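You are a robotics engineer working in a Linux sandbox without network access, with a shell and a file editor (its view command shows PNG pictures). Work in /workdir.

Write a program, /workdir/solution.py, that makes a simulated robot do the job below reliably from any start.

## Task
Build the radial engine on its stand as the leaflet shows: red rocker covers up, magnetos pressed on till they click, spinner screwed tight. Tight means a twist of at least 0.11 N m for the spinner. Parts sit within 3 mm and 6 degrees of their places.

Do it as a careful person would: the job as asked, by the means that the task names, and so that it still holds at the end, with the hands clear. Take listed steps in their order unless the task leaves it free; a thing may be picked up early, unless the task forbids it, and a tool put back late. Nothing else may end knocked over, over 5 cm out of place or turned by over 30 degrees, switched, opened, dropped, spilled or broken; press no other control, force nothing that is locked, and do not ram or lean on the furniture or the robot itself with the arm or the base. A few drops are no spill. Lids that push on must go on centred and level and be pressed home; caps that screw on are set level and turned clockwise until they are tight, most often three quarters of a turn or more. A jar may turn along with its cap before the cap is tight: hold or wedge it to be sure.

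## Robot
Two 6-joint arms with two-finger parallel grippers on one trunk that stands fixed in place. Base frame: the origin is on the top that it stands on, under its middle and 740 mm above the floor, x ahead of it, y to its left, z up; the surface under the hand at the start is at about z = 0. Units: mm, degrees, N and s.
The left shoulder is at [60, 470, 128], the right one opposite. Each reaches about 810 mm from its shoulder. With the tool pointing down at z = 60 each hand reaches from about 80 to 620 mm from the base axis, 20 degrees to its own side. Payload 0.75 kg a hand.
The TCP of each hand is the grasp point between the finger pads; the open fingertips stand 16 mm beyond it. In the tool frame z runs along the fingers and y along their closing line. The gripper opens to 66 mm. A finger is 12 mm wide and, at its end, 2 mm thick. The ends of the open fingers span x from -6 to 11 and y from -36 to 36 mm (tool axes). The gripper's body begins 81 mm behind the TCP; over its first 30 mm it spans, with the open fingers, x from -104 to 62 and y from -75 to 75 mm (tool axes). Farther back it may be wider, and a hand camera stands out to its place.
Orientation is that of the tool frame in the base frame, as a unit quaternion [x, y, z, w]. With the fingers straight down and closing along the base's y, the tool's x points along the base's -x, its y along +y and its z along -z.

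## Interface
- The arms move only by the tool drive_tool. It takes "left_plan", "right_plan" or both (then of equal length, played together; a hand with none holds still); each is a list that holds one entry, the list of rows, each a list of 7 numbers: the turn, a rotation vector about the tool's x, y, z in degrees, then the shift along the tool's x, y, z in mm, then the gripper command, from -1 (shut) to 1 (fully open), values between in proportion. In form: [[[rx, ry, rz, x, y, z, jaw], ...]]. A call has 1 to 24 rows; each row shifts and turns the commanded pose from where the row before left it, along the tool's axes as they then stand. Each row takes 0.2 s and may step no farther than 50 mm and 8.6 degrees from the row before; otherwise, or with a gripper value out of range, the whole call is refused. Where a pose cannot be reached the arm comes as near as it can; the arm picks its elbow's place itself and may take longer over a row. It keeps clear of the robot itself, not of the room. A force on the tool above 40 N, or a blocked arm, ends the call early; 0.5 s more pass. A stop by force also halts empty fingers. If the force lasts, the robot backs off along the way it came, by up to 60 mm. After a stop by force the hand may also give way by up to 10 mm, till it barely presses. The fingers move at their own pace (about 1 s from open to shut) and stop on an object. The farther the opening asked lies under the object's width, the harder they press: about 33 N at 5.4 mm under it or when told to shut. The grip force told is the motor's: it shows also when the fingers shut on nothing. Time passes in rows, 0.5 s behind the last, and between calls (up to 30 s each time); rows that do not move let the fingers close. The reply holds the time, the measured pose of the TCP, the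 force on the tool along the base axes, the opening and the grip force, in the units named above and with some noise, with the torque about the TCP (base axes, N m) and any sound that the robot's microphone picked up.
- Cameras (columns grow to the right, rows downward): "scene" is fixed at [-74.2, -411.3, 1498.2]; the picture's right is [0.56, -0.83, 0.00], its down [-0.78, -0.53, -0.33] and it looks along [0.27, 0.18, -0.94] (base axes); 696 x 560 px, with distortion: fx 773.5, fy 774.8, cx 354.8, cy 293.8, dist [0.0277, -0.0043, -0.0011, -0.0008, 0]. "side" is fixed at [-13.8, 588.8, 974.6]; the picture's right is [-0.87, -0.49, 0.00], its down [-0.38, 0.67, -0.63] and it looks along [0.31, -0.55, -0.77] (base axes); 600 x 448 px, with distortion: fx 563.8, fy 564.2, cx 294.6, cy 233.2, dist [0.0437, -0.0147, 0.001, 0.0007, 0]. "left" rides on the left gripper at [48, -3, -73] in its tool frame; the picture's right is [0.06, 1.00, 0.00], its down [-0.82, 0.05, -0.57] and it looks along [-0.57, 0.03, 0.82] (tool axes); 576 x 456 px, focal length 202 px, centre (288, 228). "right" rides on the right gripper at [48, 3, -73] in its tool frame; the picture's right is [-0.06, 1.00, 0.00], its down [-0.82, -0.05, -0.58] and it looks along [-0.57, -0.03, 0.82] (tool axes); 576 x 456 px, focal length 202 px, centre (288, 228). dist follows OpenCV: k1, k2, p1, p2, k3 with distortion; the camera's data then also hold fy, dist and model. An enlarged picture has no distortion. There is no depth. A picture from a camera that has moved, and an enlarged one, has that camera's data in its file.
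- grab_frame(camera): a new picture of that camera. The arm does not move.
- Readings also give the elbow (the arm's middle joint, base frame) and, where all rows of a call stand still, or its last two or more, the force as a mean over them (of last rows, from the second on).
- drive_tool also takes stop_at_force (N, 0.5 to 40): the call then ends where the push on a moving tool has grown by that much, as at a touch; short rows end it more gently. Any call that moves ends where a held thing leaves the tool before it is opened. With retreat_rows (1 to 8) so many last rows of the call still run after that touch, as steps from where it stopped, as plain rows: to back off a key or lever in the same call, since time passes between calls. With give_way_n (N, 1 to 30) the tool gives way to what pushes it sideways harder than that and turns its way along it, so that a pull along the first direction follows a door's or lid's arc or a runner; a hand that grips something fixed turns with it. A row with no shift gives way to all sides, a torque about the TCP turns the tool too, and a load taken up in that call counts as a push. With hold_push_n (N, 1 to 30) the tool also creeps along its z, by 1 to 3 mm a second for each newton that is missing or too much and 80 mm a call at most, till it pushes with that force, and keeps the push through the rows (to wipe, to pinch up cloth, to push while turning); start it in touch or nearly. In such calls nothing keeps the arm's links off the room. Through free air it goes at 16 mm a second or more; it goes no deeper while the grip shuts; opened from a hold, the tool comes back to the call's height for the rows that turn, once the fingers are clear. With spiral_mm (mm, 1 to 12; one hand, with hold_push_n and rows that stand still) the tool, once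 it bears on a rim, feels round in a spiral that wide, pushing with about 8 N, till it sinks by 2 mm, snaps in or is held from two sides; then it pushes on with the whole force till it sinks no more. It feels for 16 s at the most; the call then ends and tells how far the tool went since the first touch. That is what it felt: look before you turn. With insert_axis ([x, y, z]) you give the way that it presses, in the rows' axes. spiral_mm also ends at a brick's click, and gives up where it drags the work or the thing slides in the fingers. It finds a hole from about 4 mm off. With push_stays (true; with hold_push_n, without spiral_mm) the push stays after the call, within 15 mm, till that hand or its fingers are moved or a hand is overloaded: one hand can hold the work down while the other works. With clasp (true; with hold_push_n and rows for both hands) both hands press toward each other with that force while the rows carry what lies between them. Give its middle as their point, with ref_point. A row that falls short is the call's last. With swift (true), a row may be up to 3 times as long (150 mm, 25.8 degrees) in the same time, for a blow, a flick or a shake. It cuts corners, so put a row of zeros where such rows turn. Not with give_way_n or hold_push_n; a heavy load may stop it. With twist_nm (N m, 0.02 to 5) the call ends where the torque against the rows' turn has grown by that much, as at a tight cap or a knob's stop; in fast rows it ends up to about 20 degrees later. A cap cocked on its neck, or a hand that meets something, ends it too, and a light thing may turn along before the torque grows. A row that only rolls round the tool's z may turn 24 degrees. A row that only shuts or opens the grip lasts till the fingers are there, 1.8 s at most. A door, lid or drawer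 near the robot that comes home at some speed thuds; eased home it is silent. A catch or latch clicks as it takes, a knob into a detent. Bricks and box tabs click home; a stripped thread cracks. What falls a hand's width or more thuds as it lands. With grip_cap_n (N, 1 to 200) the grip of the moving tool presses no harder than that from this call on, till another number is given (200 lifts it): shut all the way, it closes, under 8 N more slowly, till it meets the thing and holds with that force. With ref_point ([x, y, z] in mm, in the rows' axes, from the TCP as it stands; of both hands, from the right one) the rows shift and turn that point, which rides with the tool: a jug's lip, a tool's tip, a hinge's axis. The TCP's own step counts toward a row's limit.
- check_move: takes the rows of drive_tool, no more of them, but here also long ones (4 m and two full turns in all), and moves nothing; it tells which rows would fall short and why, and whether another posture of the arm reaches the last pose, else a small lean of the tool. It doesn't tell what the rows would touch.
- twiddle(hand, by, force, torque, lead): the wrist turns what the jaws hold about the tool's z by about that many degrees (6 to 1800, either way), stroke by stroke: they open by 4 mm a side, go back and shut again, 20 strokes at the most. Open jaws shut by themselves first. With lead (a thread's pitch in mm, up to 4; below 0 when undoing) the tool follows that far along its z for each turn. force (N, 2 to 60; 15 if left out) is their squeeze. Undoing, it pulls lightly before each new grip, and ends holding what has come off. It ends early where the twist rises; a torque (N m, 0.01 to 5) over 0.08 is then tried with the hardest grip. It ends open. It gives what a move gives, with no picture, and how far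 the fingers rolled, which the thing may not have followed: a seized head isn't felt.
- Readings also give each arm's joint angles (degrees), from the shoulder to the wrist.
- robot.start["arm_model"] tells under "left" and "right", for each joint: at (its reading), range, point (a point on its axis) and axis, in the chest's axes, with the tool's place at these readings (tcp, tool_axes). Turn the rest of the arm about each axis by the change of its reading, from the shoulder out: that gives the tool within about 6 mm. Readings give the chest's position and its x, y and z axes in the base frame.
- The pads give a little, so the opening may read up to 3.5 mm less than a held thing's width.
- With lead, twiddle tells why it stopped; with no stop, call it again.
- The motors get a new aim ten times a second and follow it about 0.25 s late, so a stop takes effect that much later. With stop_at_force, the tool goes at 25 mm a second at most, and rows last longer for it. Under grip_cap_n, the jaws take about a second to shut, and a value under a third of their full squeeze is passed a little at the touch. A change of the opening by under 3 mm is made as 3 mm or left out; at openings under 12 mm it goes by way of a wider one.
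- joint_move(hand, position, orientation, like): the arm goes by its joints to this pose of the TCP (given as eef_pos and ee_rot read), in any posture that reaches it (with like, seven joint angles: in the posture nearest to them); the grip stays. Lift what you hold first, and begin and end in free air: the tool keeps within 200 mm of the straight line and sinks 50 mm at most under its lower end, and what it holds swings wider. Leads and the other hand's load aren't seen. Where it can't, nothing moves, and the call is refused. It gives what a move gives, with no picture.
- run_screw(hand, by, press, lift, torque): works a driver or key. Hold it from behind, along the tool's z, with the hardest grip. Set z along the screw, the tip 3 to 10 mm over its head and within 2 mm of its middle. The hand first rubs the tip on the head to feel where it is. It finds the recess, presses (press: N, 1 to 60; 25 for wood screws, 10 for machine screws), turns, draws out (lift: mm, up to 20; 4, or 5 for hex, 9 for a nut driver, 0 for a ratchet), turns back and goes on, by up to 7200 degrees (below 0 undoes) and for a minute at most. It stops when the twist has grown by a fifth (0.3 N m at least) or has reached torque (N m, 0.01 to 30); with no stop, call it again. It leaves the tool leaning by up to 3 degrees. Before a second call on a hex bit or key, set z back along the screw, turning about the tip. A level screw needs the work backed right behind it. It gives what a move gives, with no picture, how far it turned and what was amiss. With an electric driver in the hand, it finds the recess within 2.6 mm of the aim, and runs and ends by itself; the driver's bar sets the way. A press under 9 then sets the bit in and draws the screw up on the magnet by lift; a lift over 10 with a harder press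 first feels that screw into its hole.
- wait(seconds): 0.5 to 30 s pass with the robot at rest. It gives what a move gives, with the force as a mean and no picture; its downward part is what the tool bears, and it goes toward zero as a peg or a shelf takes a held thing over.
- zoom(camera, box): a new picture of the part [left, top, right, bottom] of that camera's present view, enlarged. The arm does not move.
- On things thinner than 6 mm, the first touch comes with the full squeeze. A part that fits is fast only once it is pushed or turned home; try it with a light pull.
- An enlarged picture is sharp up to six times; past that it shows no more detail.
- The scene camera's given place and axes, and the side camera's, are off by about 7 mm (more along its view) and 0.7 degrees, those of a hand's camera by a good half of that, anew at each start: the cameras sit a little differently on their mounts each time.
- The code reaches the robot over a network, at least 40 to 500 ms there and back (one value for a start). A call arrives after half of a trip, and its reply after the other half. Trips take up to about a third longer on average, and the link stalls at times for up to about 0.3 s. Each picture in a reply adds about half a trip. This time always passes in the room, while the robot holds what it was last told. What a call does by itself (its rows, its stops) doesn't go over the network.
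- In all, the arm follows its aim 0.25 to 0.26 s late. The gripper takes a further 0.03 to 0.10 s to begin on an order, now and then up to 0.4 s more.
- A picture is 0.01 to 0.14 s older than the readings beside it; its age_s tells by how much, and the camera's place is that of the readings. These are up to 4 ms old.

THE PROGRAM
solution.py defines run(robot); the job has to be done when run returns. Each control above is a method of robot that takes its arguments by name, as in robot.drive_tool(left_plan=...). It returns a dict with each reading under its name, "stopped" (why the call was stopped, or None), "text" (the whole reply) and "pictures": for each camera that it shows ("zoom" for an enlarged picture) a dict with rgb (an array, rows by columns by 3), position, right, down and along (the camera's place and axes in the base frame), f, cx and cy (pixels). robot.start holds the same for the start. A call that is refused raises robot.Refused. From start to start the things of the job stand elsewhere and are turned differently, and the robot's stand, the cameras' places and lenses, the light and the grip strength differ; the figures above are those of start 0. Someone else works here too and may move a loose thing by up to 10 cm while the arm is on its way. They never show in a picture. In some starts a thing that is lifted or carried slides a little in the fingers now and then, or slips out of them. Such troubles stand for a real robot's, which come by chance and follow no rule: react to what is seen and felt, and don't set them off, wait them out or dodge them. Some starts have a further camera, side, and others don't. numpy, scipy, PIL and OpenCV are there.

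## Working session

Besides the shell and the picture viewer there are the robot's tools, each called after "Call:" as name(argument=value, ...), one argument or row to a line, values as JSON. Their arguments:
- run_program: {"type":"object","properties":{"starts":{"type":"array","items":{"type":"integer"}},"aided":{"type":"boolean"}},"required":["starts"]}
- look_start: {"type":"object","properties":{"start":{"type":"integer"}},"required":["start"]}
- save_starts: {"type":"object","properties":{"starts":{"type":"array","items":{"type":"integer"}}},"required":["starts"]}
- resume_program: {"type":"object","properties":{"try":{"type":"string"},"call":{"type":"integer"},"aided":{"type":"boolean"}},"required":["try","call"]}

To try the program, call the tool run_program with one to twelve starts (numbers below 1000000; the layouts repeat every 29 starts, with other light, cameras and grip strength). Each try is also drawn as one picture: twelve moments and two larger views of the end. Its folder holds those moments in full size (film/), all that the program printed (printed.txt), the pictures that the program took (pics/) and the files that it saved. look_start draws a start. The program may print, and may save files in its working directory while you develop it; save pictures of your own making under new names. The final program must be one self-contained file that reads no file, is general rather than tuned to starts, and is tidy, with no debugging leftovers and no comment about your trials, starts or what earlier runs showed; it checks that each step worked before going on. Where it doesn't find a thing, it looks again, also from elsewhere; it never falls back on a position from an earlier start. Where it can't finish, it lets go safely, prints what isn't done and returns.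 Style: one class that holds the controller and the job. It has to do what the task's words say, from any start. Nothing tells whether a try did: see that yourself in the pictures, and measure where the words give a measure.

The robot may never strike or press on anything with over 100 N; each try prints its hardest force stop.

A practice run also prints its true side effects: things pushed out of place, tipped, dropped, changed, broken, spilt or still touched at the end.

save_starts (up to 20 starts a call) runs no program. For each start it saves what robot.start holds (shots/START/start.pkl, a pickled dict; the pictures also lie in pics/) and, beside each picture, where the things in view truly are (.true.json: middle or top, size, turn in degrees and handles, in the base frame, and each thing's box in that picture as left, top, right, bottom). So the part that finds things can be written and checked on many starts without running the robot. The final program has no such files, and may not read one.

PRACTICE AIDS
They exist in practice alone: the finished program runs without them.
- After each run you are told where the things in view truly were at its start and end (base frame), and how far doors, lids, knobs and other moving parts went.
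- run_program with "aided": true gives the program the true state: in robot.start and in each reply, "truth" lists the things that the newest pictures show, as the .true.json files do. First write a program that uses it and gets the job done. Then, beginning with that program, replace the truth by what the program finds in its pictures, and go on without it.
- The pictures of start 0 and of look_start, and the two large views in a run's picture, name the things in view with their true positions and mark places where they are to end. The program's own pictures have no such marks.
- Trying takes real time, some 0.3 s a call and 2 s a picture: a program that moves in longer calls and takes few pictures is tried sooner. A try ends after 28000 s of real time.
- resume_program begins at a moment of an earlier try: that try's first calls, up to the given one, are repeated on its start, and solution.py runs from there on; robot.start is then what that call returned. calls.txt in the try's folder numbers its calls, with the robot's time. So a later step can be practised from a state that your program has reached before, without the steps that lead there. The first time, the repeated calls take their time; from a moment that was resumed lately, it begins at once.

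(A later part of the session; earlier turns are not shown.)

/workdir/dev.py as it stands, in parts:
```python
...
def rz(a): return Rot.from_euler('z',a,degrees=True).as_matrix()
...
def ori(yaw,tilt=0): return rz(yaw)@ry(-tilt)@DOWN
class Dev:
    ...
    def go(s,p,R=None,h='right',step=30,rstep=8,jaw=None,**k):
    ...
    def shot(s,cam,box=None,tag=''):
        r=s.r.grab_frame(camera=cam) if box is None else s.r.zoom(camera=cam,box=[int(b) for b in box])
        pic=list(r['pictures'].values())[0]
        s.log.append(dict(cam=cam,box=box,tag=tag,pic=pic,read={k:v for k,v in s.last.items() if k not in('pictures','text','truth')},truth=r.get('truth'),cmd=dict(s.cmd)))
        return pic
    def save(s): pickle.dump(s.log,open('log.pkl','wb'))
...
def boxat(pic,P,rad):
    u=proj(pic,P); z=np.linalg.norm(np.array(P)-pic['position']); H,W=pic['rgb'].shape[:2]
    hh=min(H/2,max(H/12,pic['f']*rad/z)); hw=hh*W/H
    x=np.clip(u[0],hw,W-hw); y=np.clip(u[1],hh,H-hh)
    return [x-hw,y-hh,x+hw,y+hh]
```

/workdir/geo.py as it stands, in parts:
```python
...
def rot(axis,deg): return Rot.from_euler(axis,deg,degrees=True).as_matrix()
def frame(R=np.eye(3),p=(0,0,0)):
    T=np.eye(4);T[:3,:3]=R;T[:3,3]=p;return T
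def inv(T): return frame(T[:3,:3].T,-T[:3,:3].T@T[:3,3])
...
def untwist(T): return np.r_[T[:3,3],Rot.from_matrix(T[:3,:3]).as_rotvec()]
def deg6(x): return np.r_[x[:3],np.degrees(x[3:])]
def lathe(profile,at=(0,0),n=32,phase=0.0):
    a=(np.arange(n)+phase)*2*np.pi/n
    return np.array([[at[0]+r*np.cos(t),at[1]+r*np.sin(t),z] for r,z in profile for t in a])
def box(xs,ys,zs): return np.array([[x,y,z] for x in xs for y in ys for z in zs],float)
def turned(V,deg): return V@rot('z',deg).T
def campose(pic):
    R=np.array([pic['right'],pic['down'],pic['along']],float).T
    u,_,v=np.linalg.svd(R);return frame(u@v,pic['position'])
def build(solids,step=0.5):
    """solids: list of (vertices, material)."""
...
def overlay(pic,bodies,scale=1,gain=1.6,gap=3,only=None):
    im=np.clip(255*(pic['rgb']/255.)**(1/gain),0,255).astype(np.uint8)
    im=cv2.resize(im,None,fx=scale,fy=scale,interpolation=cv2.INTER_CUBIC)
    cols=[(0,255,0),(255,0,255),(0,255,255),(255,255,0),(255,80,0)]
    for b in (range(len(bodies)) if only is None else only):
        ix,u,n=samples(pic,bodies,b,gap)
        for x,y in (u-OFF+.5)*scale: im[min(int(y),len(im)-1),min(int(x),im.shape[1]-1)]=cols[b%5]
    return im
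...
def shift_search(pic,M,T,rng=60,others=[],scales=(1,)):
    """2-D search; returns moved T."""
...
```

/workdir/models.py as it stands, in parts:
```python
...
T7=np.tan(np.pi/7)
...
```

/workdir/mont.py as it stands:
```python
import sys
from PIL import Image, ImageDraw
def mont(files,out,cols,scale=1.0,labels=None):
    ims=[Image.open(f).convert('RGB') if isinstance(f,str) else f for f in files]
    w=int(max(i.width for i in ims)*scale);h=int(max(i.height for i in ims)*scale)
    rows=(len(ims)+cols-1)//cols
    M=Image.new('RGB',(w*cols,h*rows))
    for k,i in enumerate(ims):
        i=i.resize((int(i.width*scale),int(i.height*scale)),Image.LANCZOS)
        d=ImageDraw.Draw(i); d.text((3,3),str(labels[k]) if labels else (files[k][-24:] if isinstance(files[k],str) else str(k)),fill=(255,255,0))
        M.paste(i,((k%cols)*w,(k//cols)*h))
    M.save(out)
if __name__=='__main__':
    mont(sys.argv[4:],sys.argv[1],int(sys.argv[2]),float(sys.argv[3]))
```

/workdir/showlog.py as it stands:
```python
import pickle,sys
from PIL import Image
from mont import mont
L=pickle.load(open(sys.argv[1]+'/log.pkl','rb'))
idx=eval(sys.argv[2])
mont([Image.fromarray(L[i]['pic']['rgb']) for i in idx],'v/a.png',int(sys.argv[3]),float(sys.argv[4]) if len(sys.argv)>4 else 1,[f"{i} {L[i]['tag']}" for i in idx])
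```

View /workdir/v/a.png

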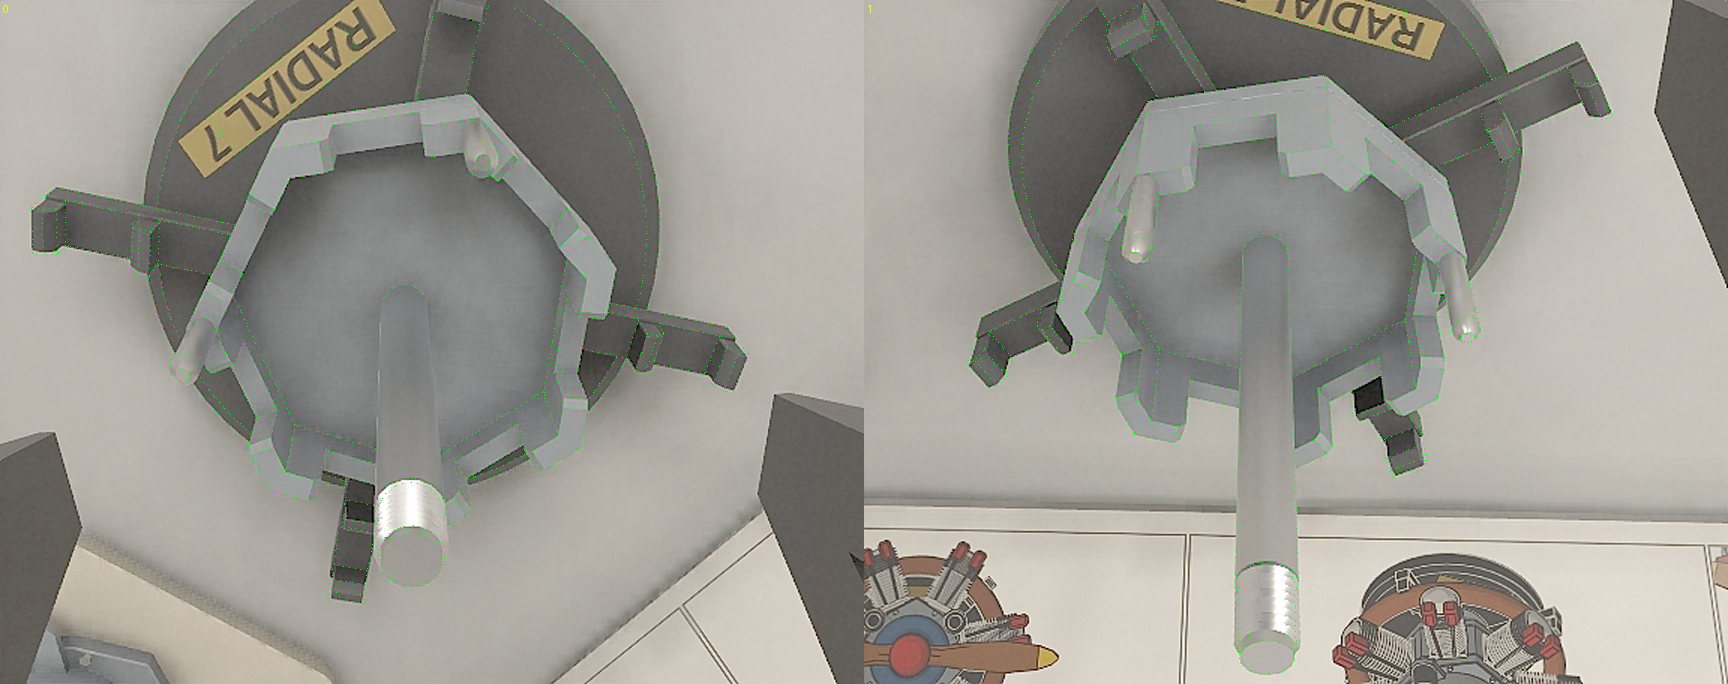

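```bash
cd /workdir; python3 - <<'E'
from models import *
import pickle
P,views=pickle.load(open('v/stand2.pkl','rb'))
L=pickle.load(open('runs/005_start12/log.pkl','rb'))
W=frame(rot('z',-111),[403,-199,0])
for i,v in zip((1,3,5,7,9,11,13,15,17,19,21),views):
    C=W@inv(v['T']);C0=campose(v['pic'])
    print(i,L[i]['read']['right_joint angles'],'dp',C[:3,3]-C0[:3,3],'dr',Rot.from_matrix(C[:3,:3]@C0[:3,:3].T).as_rotvec(degrees=True))
# FK check
st=pickle.load(open('shots/12/start.pkl','rb'));m=st['arm_model']['right']
def fk(q):
    T=np.eye(4)
    for j in range(7):
        a=np.array(m['axis'][j]);
        if not a.any(): continue
        a=a/np.linalg.norm(a);p=np.array(m['point'][j]);R=Rot.from_rotvec(a*np.radians(q[j]-m['at'][j])).as_matrix()
        T=T@frame(R,p-R@p)
    return frame(np.eye(3),st['chest position'])@T@frame(np.array(m['tool_axes']).T,m['tcp'])
for l in L[::6]:
    r=l['read'];T=fk(r['right_joint angles']);R=Rot.from_quat(r['right_ee_rot']).as_matrix()
    print(T[:3,3]-r['right_eef_pos'],Rot.from_matrix(T[:3,:3]@R.T).as_rotvec(degrees=True), deg6(untwist(inv(frame(R,r['right_eef_pos']))@campose(l['pic']))))
E
```

```text
1 [40.0, 12.3, 0.0, 80.2, 0.0, 87.5, 40.2] dp [ 1.1   5.71 -3.76] dr [ 0.48 -1.62 -0.88]
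3 [37.8, 12.3, 0.0, 81.9, 0.0, 86.5, -12.0] dp [-1.02  8.12 -3.7 ] dr [ 0.58 -1.67 -0.88]
5 [36.1, 13.5, 0.0, 79.5, -0.2, 87.1, -63.6] dp [-4.18  7.47 -2.8 ] dr [ 0.65 -1.52 -0.89]
7 [36.0, 17.1, 0.0, 74.3, -0.1, 88.8, -114.0] dp [-6.4   5.11 -1.69] dr [ 0.57 -1.36 -0.93]
9 [37.5, 12.7, 0.0, 81.8, 0.0, 86.4, -12.7] dp [-1.02  8.1  -3.53] dr [ 0.53 -1.65 -0.87]
11 [40.7, 15.4, 0.0, 76.7, 0.0, 88.0, 90.5] dp [ 0.97  2.5  -3.  ] dr [ 0.38 -1.47 -0.92]
13 [40.0, 18.5, 0.0, 72.3, 0.0, 89.4, 139.6] dp [-2.    0.24 -2.39] dr [ 0.35 -1.33 -0.95]
15 [38.4, 17.0, 0.0, 75.7, 0.0, 88.6, 38.8] dp [ 0.93  5.44 -3.91] dr [ 0.43 -1.71 -0.91]
17 [48.1, 2.4, 0.0, 95.1, 0.0, 83.4, 48.1] dp [ 1.29  6.24 -3.77] dr [ 0.64 -1.55 -0.88]
19 [47.2, 2.0, 0.0, 111.8, -0.3, 65.8, 37.7] dp [ 1.13  6.98 -3.37] dr [ 0.69 -1.45 -0.73]
21 [48.9, 4.1, 0.0, 120.1, -0.3, 55.5, 39.3] dp [ 1.1   7.24 -3.54] dr [ 0.78 -1.38 -0.68]
[ 0.16 -0.02 -0.06] [-0.   -0.05 -0.01] [ 47.91   1.71 -72.   -26.93 -28.61  90.27]
[-0.01 -0.07  0.1 ] [-0.01 -0.14  0.09] [ 47.9    4.35 -72.12 -26.73 -28.46  90.25]
[ 0.18 -0.46 -0.69] [-0.1   0.07  0.01] [ 46.72   2.69 -72.18 -26.96 -28.53  90.2 ]
[ 0.5  -0.03  0.28] [ 0.08 -0.06 -0.06] [ 48.3    1.26 -71.89 -26.87 -28.55  90.21]
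[0.44 0.24 0.31] [ 0.02 -0.06  0.01] [ 47.92   1.7  -71.89 -26.86 -28.6   90.23]
[-0.02 -0.1  -0.15] [ 0.05 -0.06  0.01] [ 46.88   1.81 -72.37 -26.97 -28.53  90.35]
[ 0.11  0.11 -0.3 ] [0.01 0.04 0.02] [ 47.55   1.33 -72.69 -26.84 -28.55  90.27]
[ 0.17  0.06 -0.18] [ 0.08 -0.11  0.01] [ 48.53   1.67 -71.79 -26.96 -28.57  90.26]
[ 0.14 -0.28 -0.12] [-0.09  0.06 -0.1 ] [ 48.06   1.78 -72.11 -26.78 -28.63  90.35]
[ 0.54  0.11 -0.55] [-0.05  0.02 -0.05] [ 48.43   3.15 -72.02 -26.84 -28.58  90.28]
[-0.19  0.43  0.18] [ 0.06 -0.02  0.04] [ 48.11   4.08 -72.3  -26.85 -28.5   90.32]
```

```bash
cd /workdir; cat > solution.py <<'E'
import sys; sys.path.insert(0,'/workdir')
from dev import *
def run(robot):
    d=Dev(robot)
    T={}
    for t in robot.start['truth']: T.setdefault(t['name'],[]).append(t)
    def view(P,yaw,back,z,rad,tilt=0,tag='',h='right'):
        R=ori(yaw,tilt); p=np.array([P[0],P[1],z])-rz(yaw)@[back,0,0]
        d.go(p,R,h=h)
        pic=d.shot(h,None,tag)
        d.shot(h,boxat(pic,P,rad),tag)
    N=np.array(T['nose case'][0]['centre']);yl=T['nose case'][0]['yaw']
    for yaw,back,z in((0,0,100),(-40,40,70),(-90,60,70)): view(N,yaw,back,z,40,tag='nose',h='left')
    Pp=N+rz(yl)@[-72,-100,-8]
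    for yaw,back,z in((-90,0,130),(-90,0,70),(-60,50,70),(0,50,70),(-140,40,70)): view(Pp,yaw,back,z,70,tag='prop',h='left')
    d.go(d.cmd['left'][0]+[0,0,170],h='left')
    d.go([300,60,250],ori(-90),h='left')
    G=np.array(T['cam drum'][0]['centre']);yr=T['cam drum'][0]['yaw']
    print([ (rz(-yr)@(np.array(t['centre'])-G)) for n in('planet gear','sun gear','front crankcase') for t in T[n]])
    Mg=G+rz(yr)@[127,0,0];Sp=G+rz(yr)@[85,130,0]
    view(G,0,0,250,100,tag='ring')
    view(G,0,0,100,100,tag='ring')
    view(G,-40,40,100,100,tag='ring')
    for yaw,back,z in((0,0,90),(-60,40,70),(-90,50,60)): view(Mg,yaw,back,z,25,tag='mag')
    for yaw,back,z in((0,0,90),(-60,40,70),(0,60,60)): view(Sp,yaw,back,z,25,tag='spin')
    d.go(d.cmd['right'][0]+[0,0,200])
    d.go([200,-150,240],ori(30))
    d.go([200,-150,60],ori(30))
    for j in (1,.5,0,-.5,-1,0,1):
        d.go(d.cmd['right'][0],jaw=j);d.go(d.cmd['right'][0]);print(j,d.last['right_grip_width'])
        d.shot('right',None,'fing');d.shot('right',[180,130,396,301],'fing')
    # the right gripper seen from the left hand
    d.go([200,-150,200],ori(30))
    d.go([250,-60,200],ori(0),jaw=0)
    d.go([250,90,210],ori(-90,45),h='left')
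    for yaw in (0,45,90,135,180):
        d.go([250,-60,200],ori(yaw))
        pic=d.shot('left',None,'grip');d.shot('left',boxat(pic,[250,-60,235],70),'grip');d.shot('left',boxat(pic,[250,-60,200],30),'grip')
    d.save()
E
```

```text
(no output)
```

Call:
run_program(
  starts=[24],
  aided=true,
)

```text
start 24: the program ran to its end; ended at 96 s after 107 calls; force stops 0; side effects: none; picture: runs/006_start24/film.png
truly, at the start (base frame, mm): engine stand middle [341.0, -196.0, 75.0], turned -104.0 degrees; exhaust ring middle [282.0, -373.0, 15.0], turned -90.0 degrees; cam drum middle [282.0, -373.0, 20.0], turned -90.0 degrees; engine cylinder middle [190.0, -12.0, 24.0], turned -76.0 degrees; engine cylinder middle [168.0, 80.0, 24.0], turned -76.0 degrees; engine cylinder middle [255.0, 4.0, 24.0], turned -76.0 degrees; engine cylinder middle [232.0, 95.0, 24.0], turned -76.0 degrees; engine cylinder middle [319.0, 20.0, 24.0], turned -76.0 degrees; engine cylinder middle [296.0, 111.0, 24.0], turned -76.0 degrees; engine cylinder middle [383.0, 36.0, 24.0], turned -76.0 degrees; front crankcase middle [432.0, -351.0, 23.0], turned -90.0 degrees; planet gear middle [329.0, -501.0, 14.0], turned -90.0 degrees; planet gear middle [377.0, -501.0, 14.0], turned -90.0 degrees; planet gear middle [425.0, -501.0, 14.0], turned -90.0 degrees; sun gear middle [473.0, -500.0, 19.0], turned -90.0 degrees; nose case middle [371.0, 131.0, 24.0], turned -76.0 degrees
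truly, at the end (base frame, mm): engine stand middle [341.0, -196.0, 75.0], turned -104.0 degrees; exhaust ring middle [282.0, -373.0, 15.0], turned -90.0 degrees; cam drum middle [282.0, -373.0, 20.0], turned -90.0 degrees; engine cylinder middle [190.0, -12.0, 24.0], turned -76.0 degrees; engine cylinder middle [168.0, 80.0, 24.0], turned -76.0 degrees; engine cylinder middle [255.0, 4.0, 24.0], turned -76.0 degrees; engine cylinder middle [232.0, 95.0, 24.0], turned -76.0 degrees; engine cylinder middle [319.0, 20.0, 24.0], turned -76.0 degrees; engine cylinder middle [296.0, 111.0, 24.0], turned -76.0 degrees; engine cylinder middle [383.0, 36.0, 24.0], turned -76.0 degrees; front crankcase middle [432.0, -351.0, 23.0], turned -90.0 degrees; planet gear middle [329.0, -501.0, 14.0], turned -90.0 degrees; planet gear middle [377.0, -501.0, 14.0], turned -90.0 degrees; planet gear middle [425.0, -501.0, 14.0], turned -90.0 degrees; sun gear middle [473.0, -500.0, 19.0], turned -90.0 degrees; nose case middle [371.0, 131.0, 24.0], turned -76.0 degrees
[array([128.,  47.,  -6.]), array([128.,  95.,  -6.]), array([128., 143.,  -6.]), array([127., 191.,  -1.]), array([-22., 150.,   3.])]
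1 65.9
0.5 50.0
0 32.9
-0.5 15.9
-1 0.0
0 32.9
1 65.9
```

```bash
cd /workdir; python3 showlog.py runs/006_start24 "[1,5,7,9,11,13,23,27,31]" 3 0.9; cp v/a.png v/b.png;  python3 showlog.py runs/006_start24 "[34,35,38,43,48,49,52,55,56]" 3 0.9
```

```text
(no output)
```

View /workdir/v/b.png

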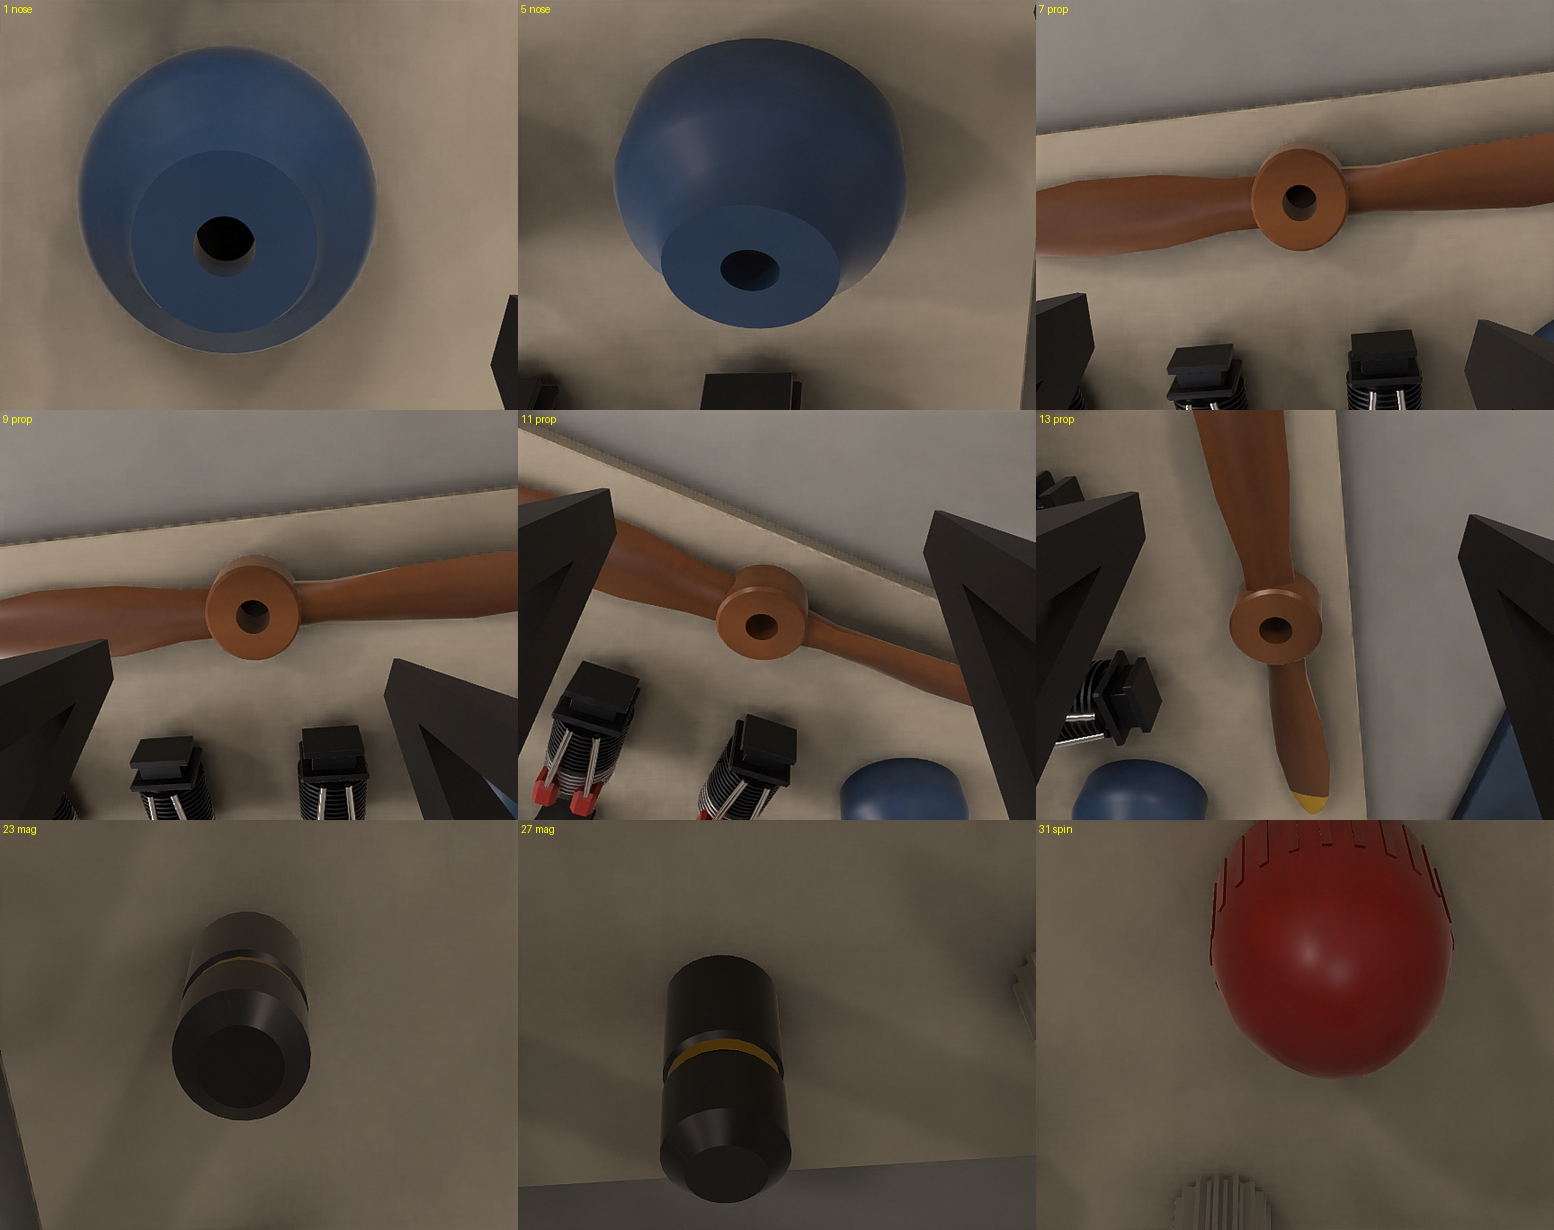

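View /workdir/v/a.png

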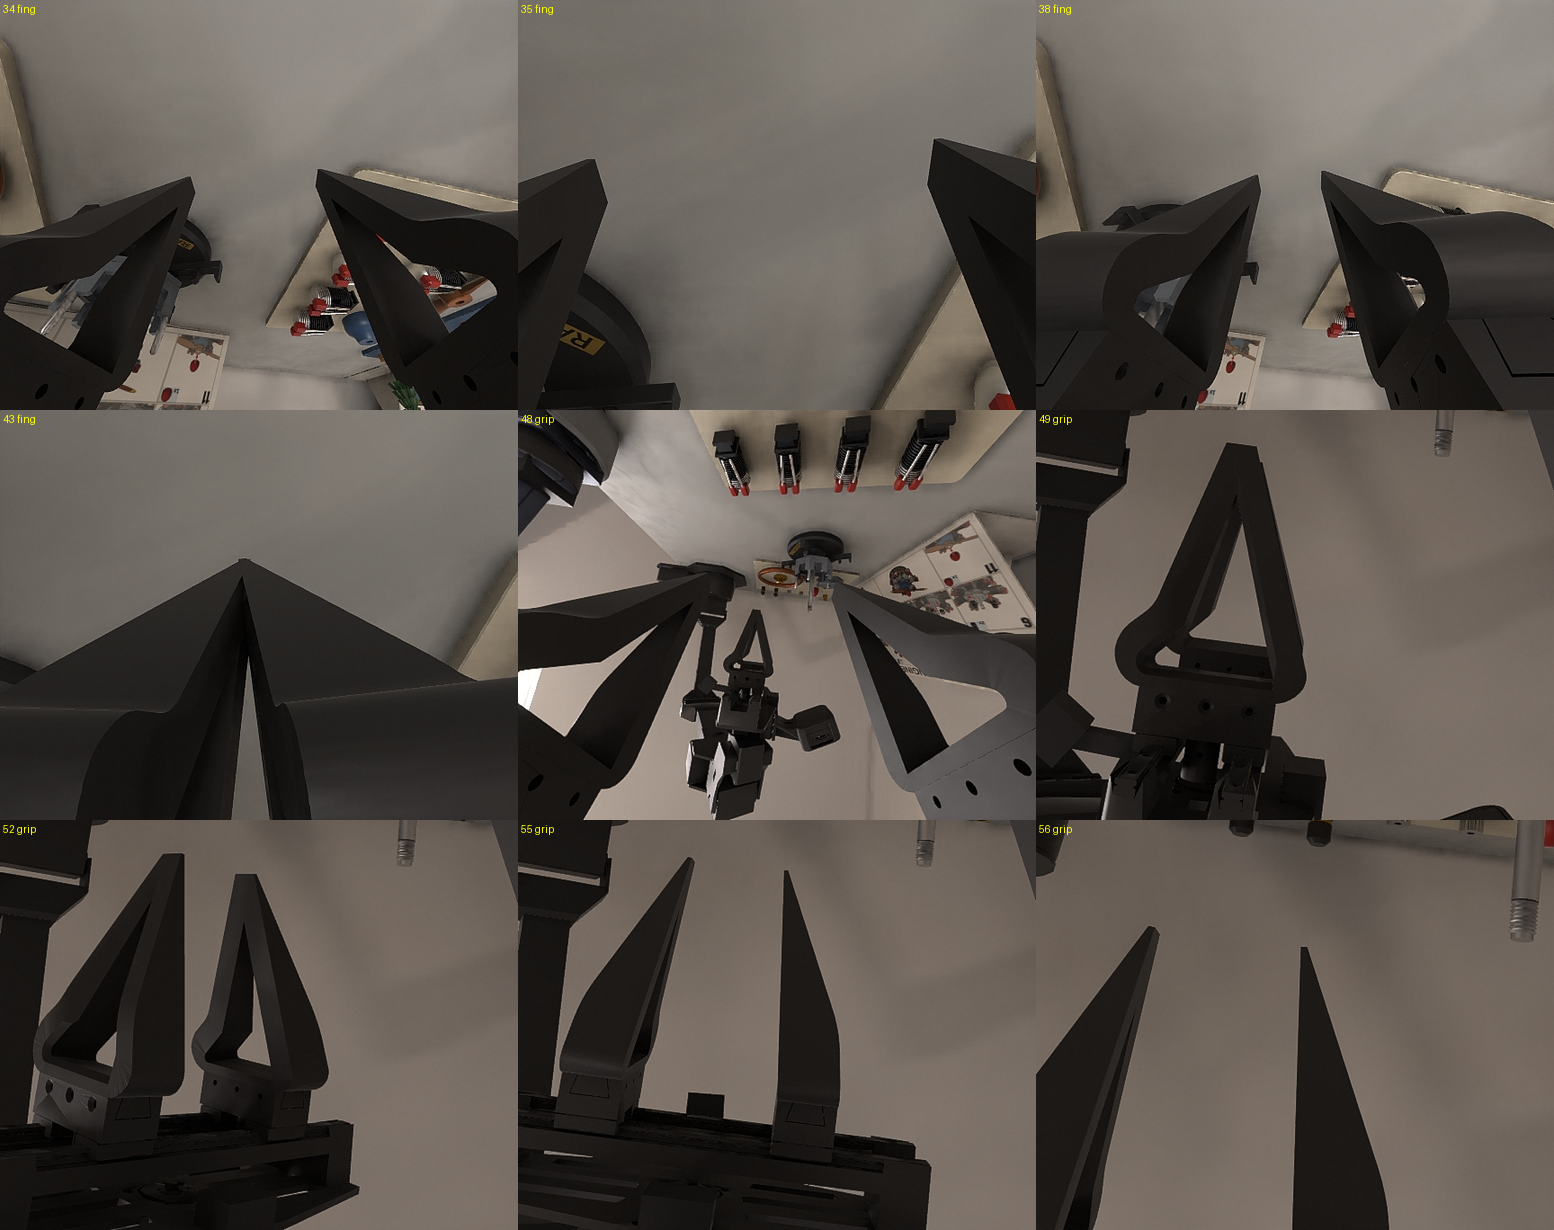

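```bash
cd /workdir; cat >> models.py <<'E'

def G(p): return type('P',(),p)
def hole(r,z,at=(0,0),n=32): return (lathe([(r,z-.5),(r,z+.02)],at,n),9)
def gear(r0,r1,n,z0,z1,mat,w0,w1,ph=0.5):
    S=[(lathe([(r0,z0),(r0,z1)]),mat)]
    for k in range(n): S.append((turned(np.array([[x,s*y,z] for x,y in((r0-.2,w0),(r1,w1)) for s in(-1,1) for z in(z0,z1)]),(k+ph)*360/n),mat))
    return S
DRUM=dict(r0=22,h0=7,r1=20,h1=9,r2=11,h2=22,r3=10,top=23,rh=5.35)
def drum(p):
    g=G(p);return [(lathe([(g.r0,0),(g.r0,g.h0)],n=48),0),(lathe([(g.r1,g.h0),(g.r1,g.h1)],n=48),0),(lathe([(g.r2,g.h1),(g.r2,g.h2),(g.r3,g.top)]),0),hole(g.rh,g.top)]
SUN=dict(r0=8.1,r1=9.5,h=12,r2=8,top=22,rh=5.35,w0=.9,w1=.4)
def sun(p):
    g=G(p);return gear(g.r0,g.r1,18,0,g.h,0,g.w0,g.w1)+[(lathe([(g.r2,g.h),(g.r2,g.top)]),0),hole(g.rh,g.top)]
PLANET=dict(r0=6.9,r1=8,top=12,rh=2.7,w0=.9,w1=.4)
def planet(p):
    g=G(p);return gear(g.r0,g.r1,16,0,g.top,0,g.w0,g.w1)+[hole(g.rh,g.top)]
NOSE=dict(r0=29,r1=29,h1=13,r2=27,h2=18,r3=16,top=32,rh=5.35)
def nose(p):
    g=G(p);return [(lathe([(g.r0,0),(g.r1,g.h1),(g.r2,g.h2),(g.r3,g.top)],n=48),0),hole(g.rh,g.top)]
COVER=dict(ao=38,hp=4,rb=28,hb=17,rb2=27,hb2=18,rh=5.35,pp=16.5,rp=2.4,zp=28,rp2=1.1,top=30,pd=39,re=9,he=8,rhe=2.9,pb=32,rbo=2,hbo=6)
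def cover(p):
    g=G(p);S=[(np.vstack([turned(box([g.ao],[g.ao*T7],[0,g.hp]),90+k*360/7) for k in range(7)]),0),(lathe([(g.rb,g.hp),(g.rb,g.hb),(g.rb2,g.hb2)],n=48),0),hole(g.rh,g.hb2)]
    for k in range(3): S.append((turned(lathe([(g.rp,g.hb2),(g.rp,g.zp),(g.rp2,g.top)],(g.pp,0),16),90+120*k),1))
    for s in(-1,1):
        a=-90+s*360/7;e=lathe([(g.re,0),(g.re,g.he)],(g.pd,0),12);e=e[[i for i in range(24) if i%12<4 or i%12>8]]
        S.append((turned(np.vstack([e,box([22],[-g.re,g.re],[0,g.he])]),a),0));S.append((turned(hole(g.rhe,g.he,(g.pd,0),16)[0],a),9))
    for k in range(7): S.append((turned(lathe([(g.rbo,g.hp),(g.rbo,g.hbo)],(g.pb,0),6),90+k*360/7),1))
    return S
MAG=dict(r0=8,h0=14,h1=18,r1=7.2,h2=29,r2=5,top=32,h0b=15,h1b=17)
def magneto(p):
    g=G(p);return [(lathe([(g.r0,0),(g.r0,g.h0),(g.r1,g.h0b)]),0),(lathe([(g.r1,g.h0b),(g.r1,g.h1b)]),1),(lathe([(g.r1,g.h1b),(g.r0,g.h1),(g.r0,g.h2),(g.r2,g.top)]),0)]
SPIN=dict(r0=15,r1=14.7,r2=13.3,r3=10.8,r4=7,r5=3,h0=14,top=36)
def spinner(p):
    g=G(p);H=g.top-g.h0;return [(lathe([(g.r0,0),(g.r0,g.h0),(g.r1,g.h0+.2*H),(g.r2,g.h0+.45*H),(g.r3,g.h0+.68*H),(g.r4,g.h0+.88*H),(g.r5,g.top)]),0)]
HUB=dict(r0=15,h0=13,r1=14,top=14,rh=5.35)
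def hub(p):
    g=G(p);return [(lathe([(g.r0,0),(g.r0,g.h0),(g.r1,g.top)]),0),hole(g.rh,g.top)]
def alongx(profile,n=24):
    return lathe(profile,n=n)[:,[2,0,1]]
CYL=dict(x0=29.5,x1=32.5,w0=11,u0=11,wn=7.9,un=7.9,x2=38.4,x3=40.8,w2=13,u2=13,rb=13,x4=65,rh=14,x5=78,x6=84,r6=7,kx0=74,kx1=88.5,ky0=3,ky1=12,kz0=7,kz1=17,kc=2.5,px0=41,py0=4,pz0=13.5,py1=7.5,pz1=14,pr=1.2)
def cylinder(p):
    """x = radius from the engine's axis when fitted, z = 0 on the barrel's axis."""
    g=G(p);S=[(box([g.x0,g.x1],[-g.w0,g.w0],[-g.u0,g.u0]),0),(box([g.x1,g.x2],[-g.wn,g.wn],[-g.un,g.un]),0),(box([g.x2,g.x3],[-g.w2,g.w2],[-g.u2,g.u2]),0)]
    S.append((alongx([(g.rb,g.x3),(g.rb,g.x4)]),0));S.append((alongx([(g.rh,g.x4),(g.rh,g.x5)]),1));S.append((alongx([(g.rh-2,g.x5),(g.r6,g.x6)]),1));c=g.kc
    for s in(-1,1):
        V=np.vstack([box([g.kx0,g.kx1],[g.ky0+c,g.ky1-c],[g.kz0+c,g.kz1-c]),box([g.kx0+c,g.kx1-c],[g.ky0,g.ky1],[g.kz0+c,g.kz1-c]),box([g.kx0+c,g.kx1-c],[g.ky0+c,g.ky1-c],[g.kz0,g.kz1])])
        S.append((V*[1,s,1],2))
        S.append((np.vstack([alongx([(g.pr,g.px0)],16)+[0,s*g.py0,g.pz0],alongx([(g.pr,g.kx0+1)],16)+[0,s*g.py1,g.pz1]]),1))
    return S
E
cat > t2.py <<'E'
from models import *
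import pickle,sys
from PIL import Image
from mont import mont
A=pickle.load(open('runs/005_start12/log.pkl','rb'));B=pickle.load(open('runs/006_start24/log.pkl','rb'))
def W(x,y,z,yaw): return frame(rot('z',yaw),[x,y,z])
cylW=W(224,-22,22,-71)@frame(np.eye(3),[-59,0,0])
jobs=dict(cover=(cover,COVER,A,(23,25,27,29,31),W(396,-383,8,-90)@frame(np.eye(3),[0,2,0]),('ao',)),
 drum=(drum,DRUM,A,(33,35),W(247,-406,8,-90),('r0',)),sun=(sun,SUN,A,(37,39),W(438,-532,8,-90),('top',)),planet=(planet,PLANET,A,(41,43),W(294,-533,8,-90),('top',)),
 nose=(nose,NOSE,B,(1,3,5),W(371,131,8,0),('r0',)),mag=(magneto,MAG,B,(23,25,27),W(282,-501,8,0),('r0',)),spin=(spinner,SPIN,B,(29,31,33),W(412,-445,8,0),('r0',)),
 hub=(hub,HUB,B,(7,9,11,13,15),W(257,177,8,0),('r0',)),cyl=(cylinder,CYL,A,(47,49,51,53,55,57,59,61),cylW,('rh','x2')))
if __name__=='__main__':
  ims=[]
  for name in sys.argv[1:]:
    make,P,L,idx,Wd,fix=jobs[name];M=build(make(P));views=[]
    for i in idx:
        pic=L[i]['pic'];T=inv(campose(pic))@Wd
        T,s=shift_search(pic,M,T,110 if name in('spin','hub') else 80,scales=(.92,.96,1,1.04,1.08));views.append(dict(pic=pic,T=T))
    pickle.dump(views,open(f'v/{name}0.pkl','wb'))
    for v in views[-2:]: ims.append(Image.fromarray(overlay(v['pic'],[(M,v['T'])],gap=2)))
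  mont(ims,'v/a.png',4,.8)
E
time python3 t2.py cover drum sun planet nose mag spin hub
```

```text
real	0m32.839s
user	0m28.422s
sys	0m3.504s
```

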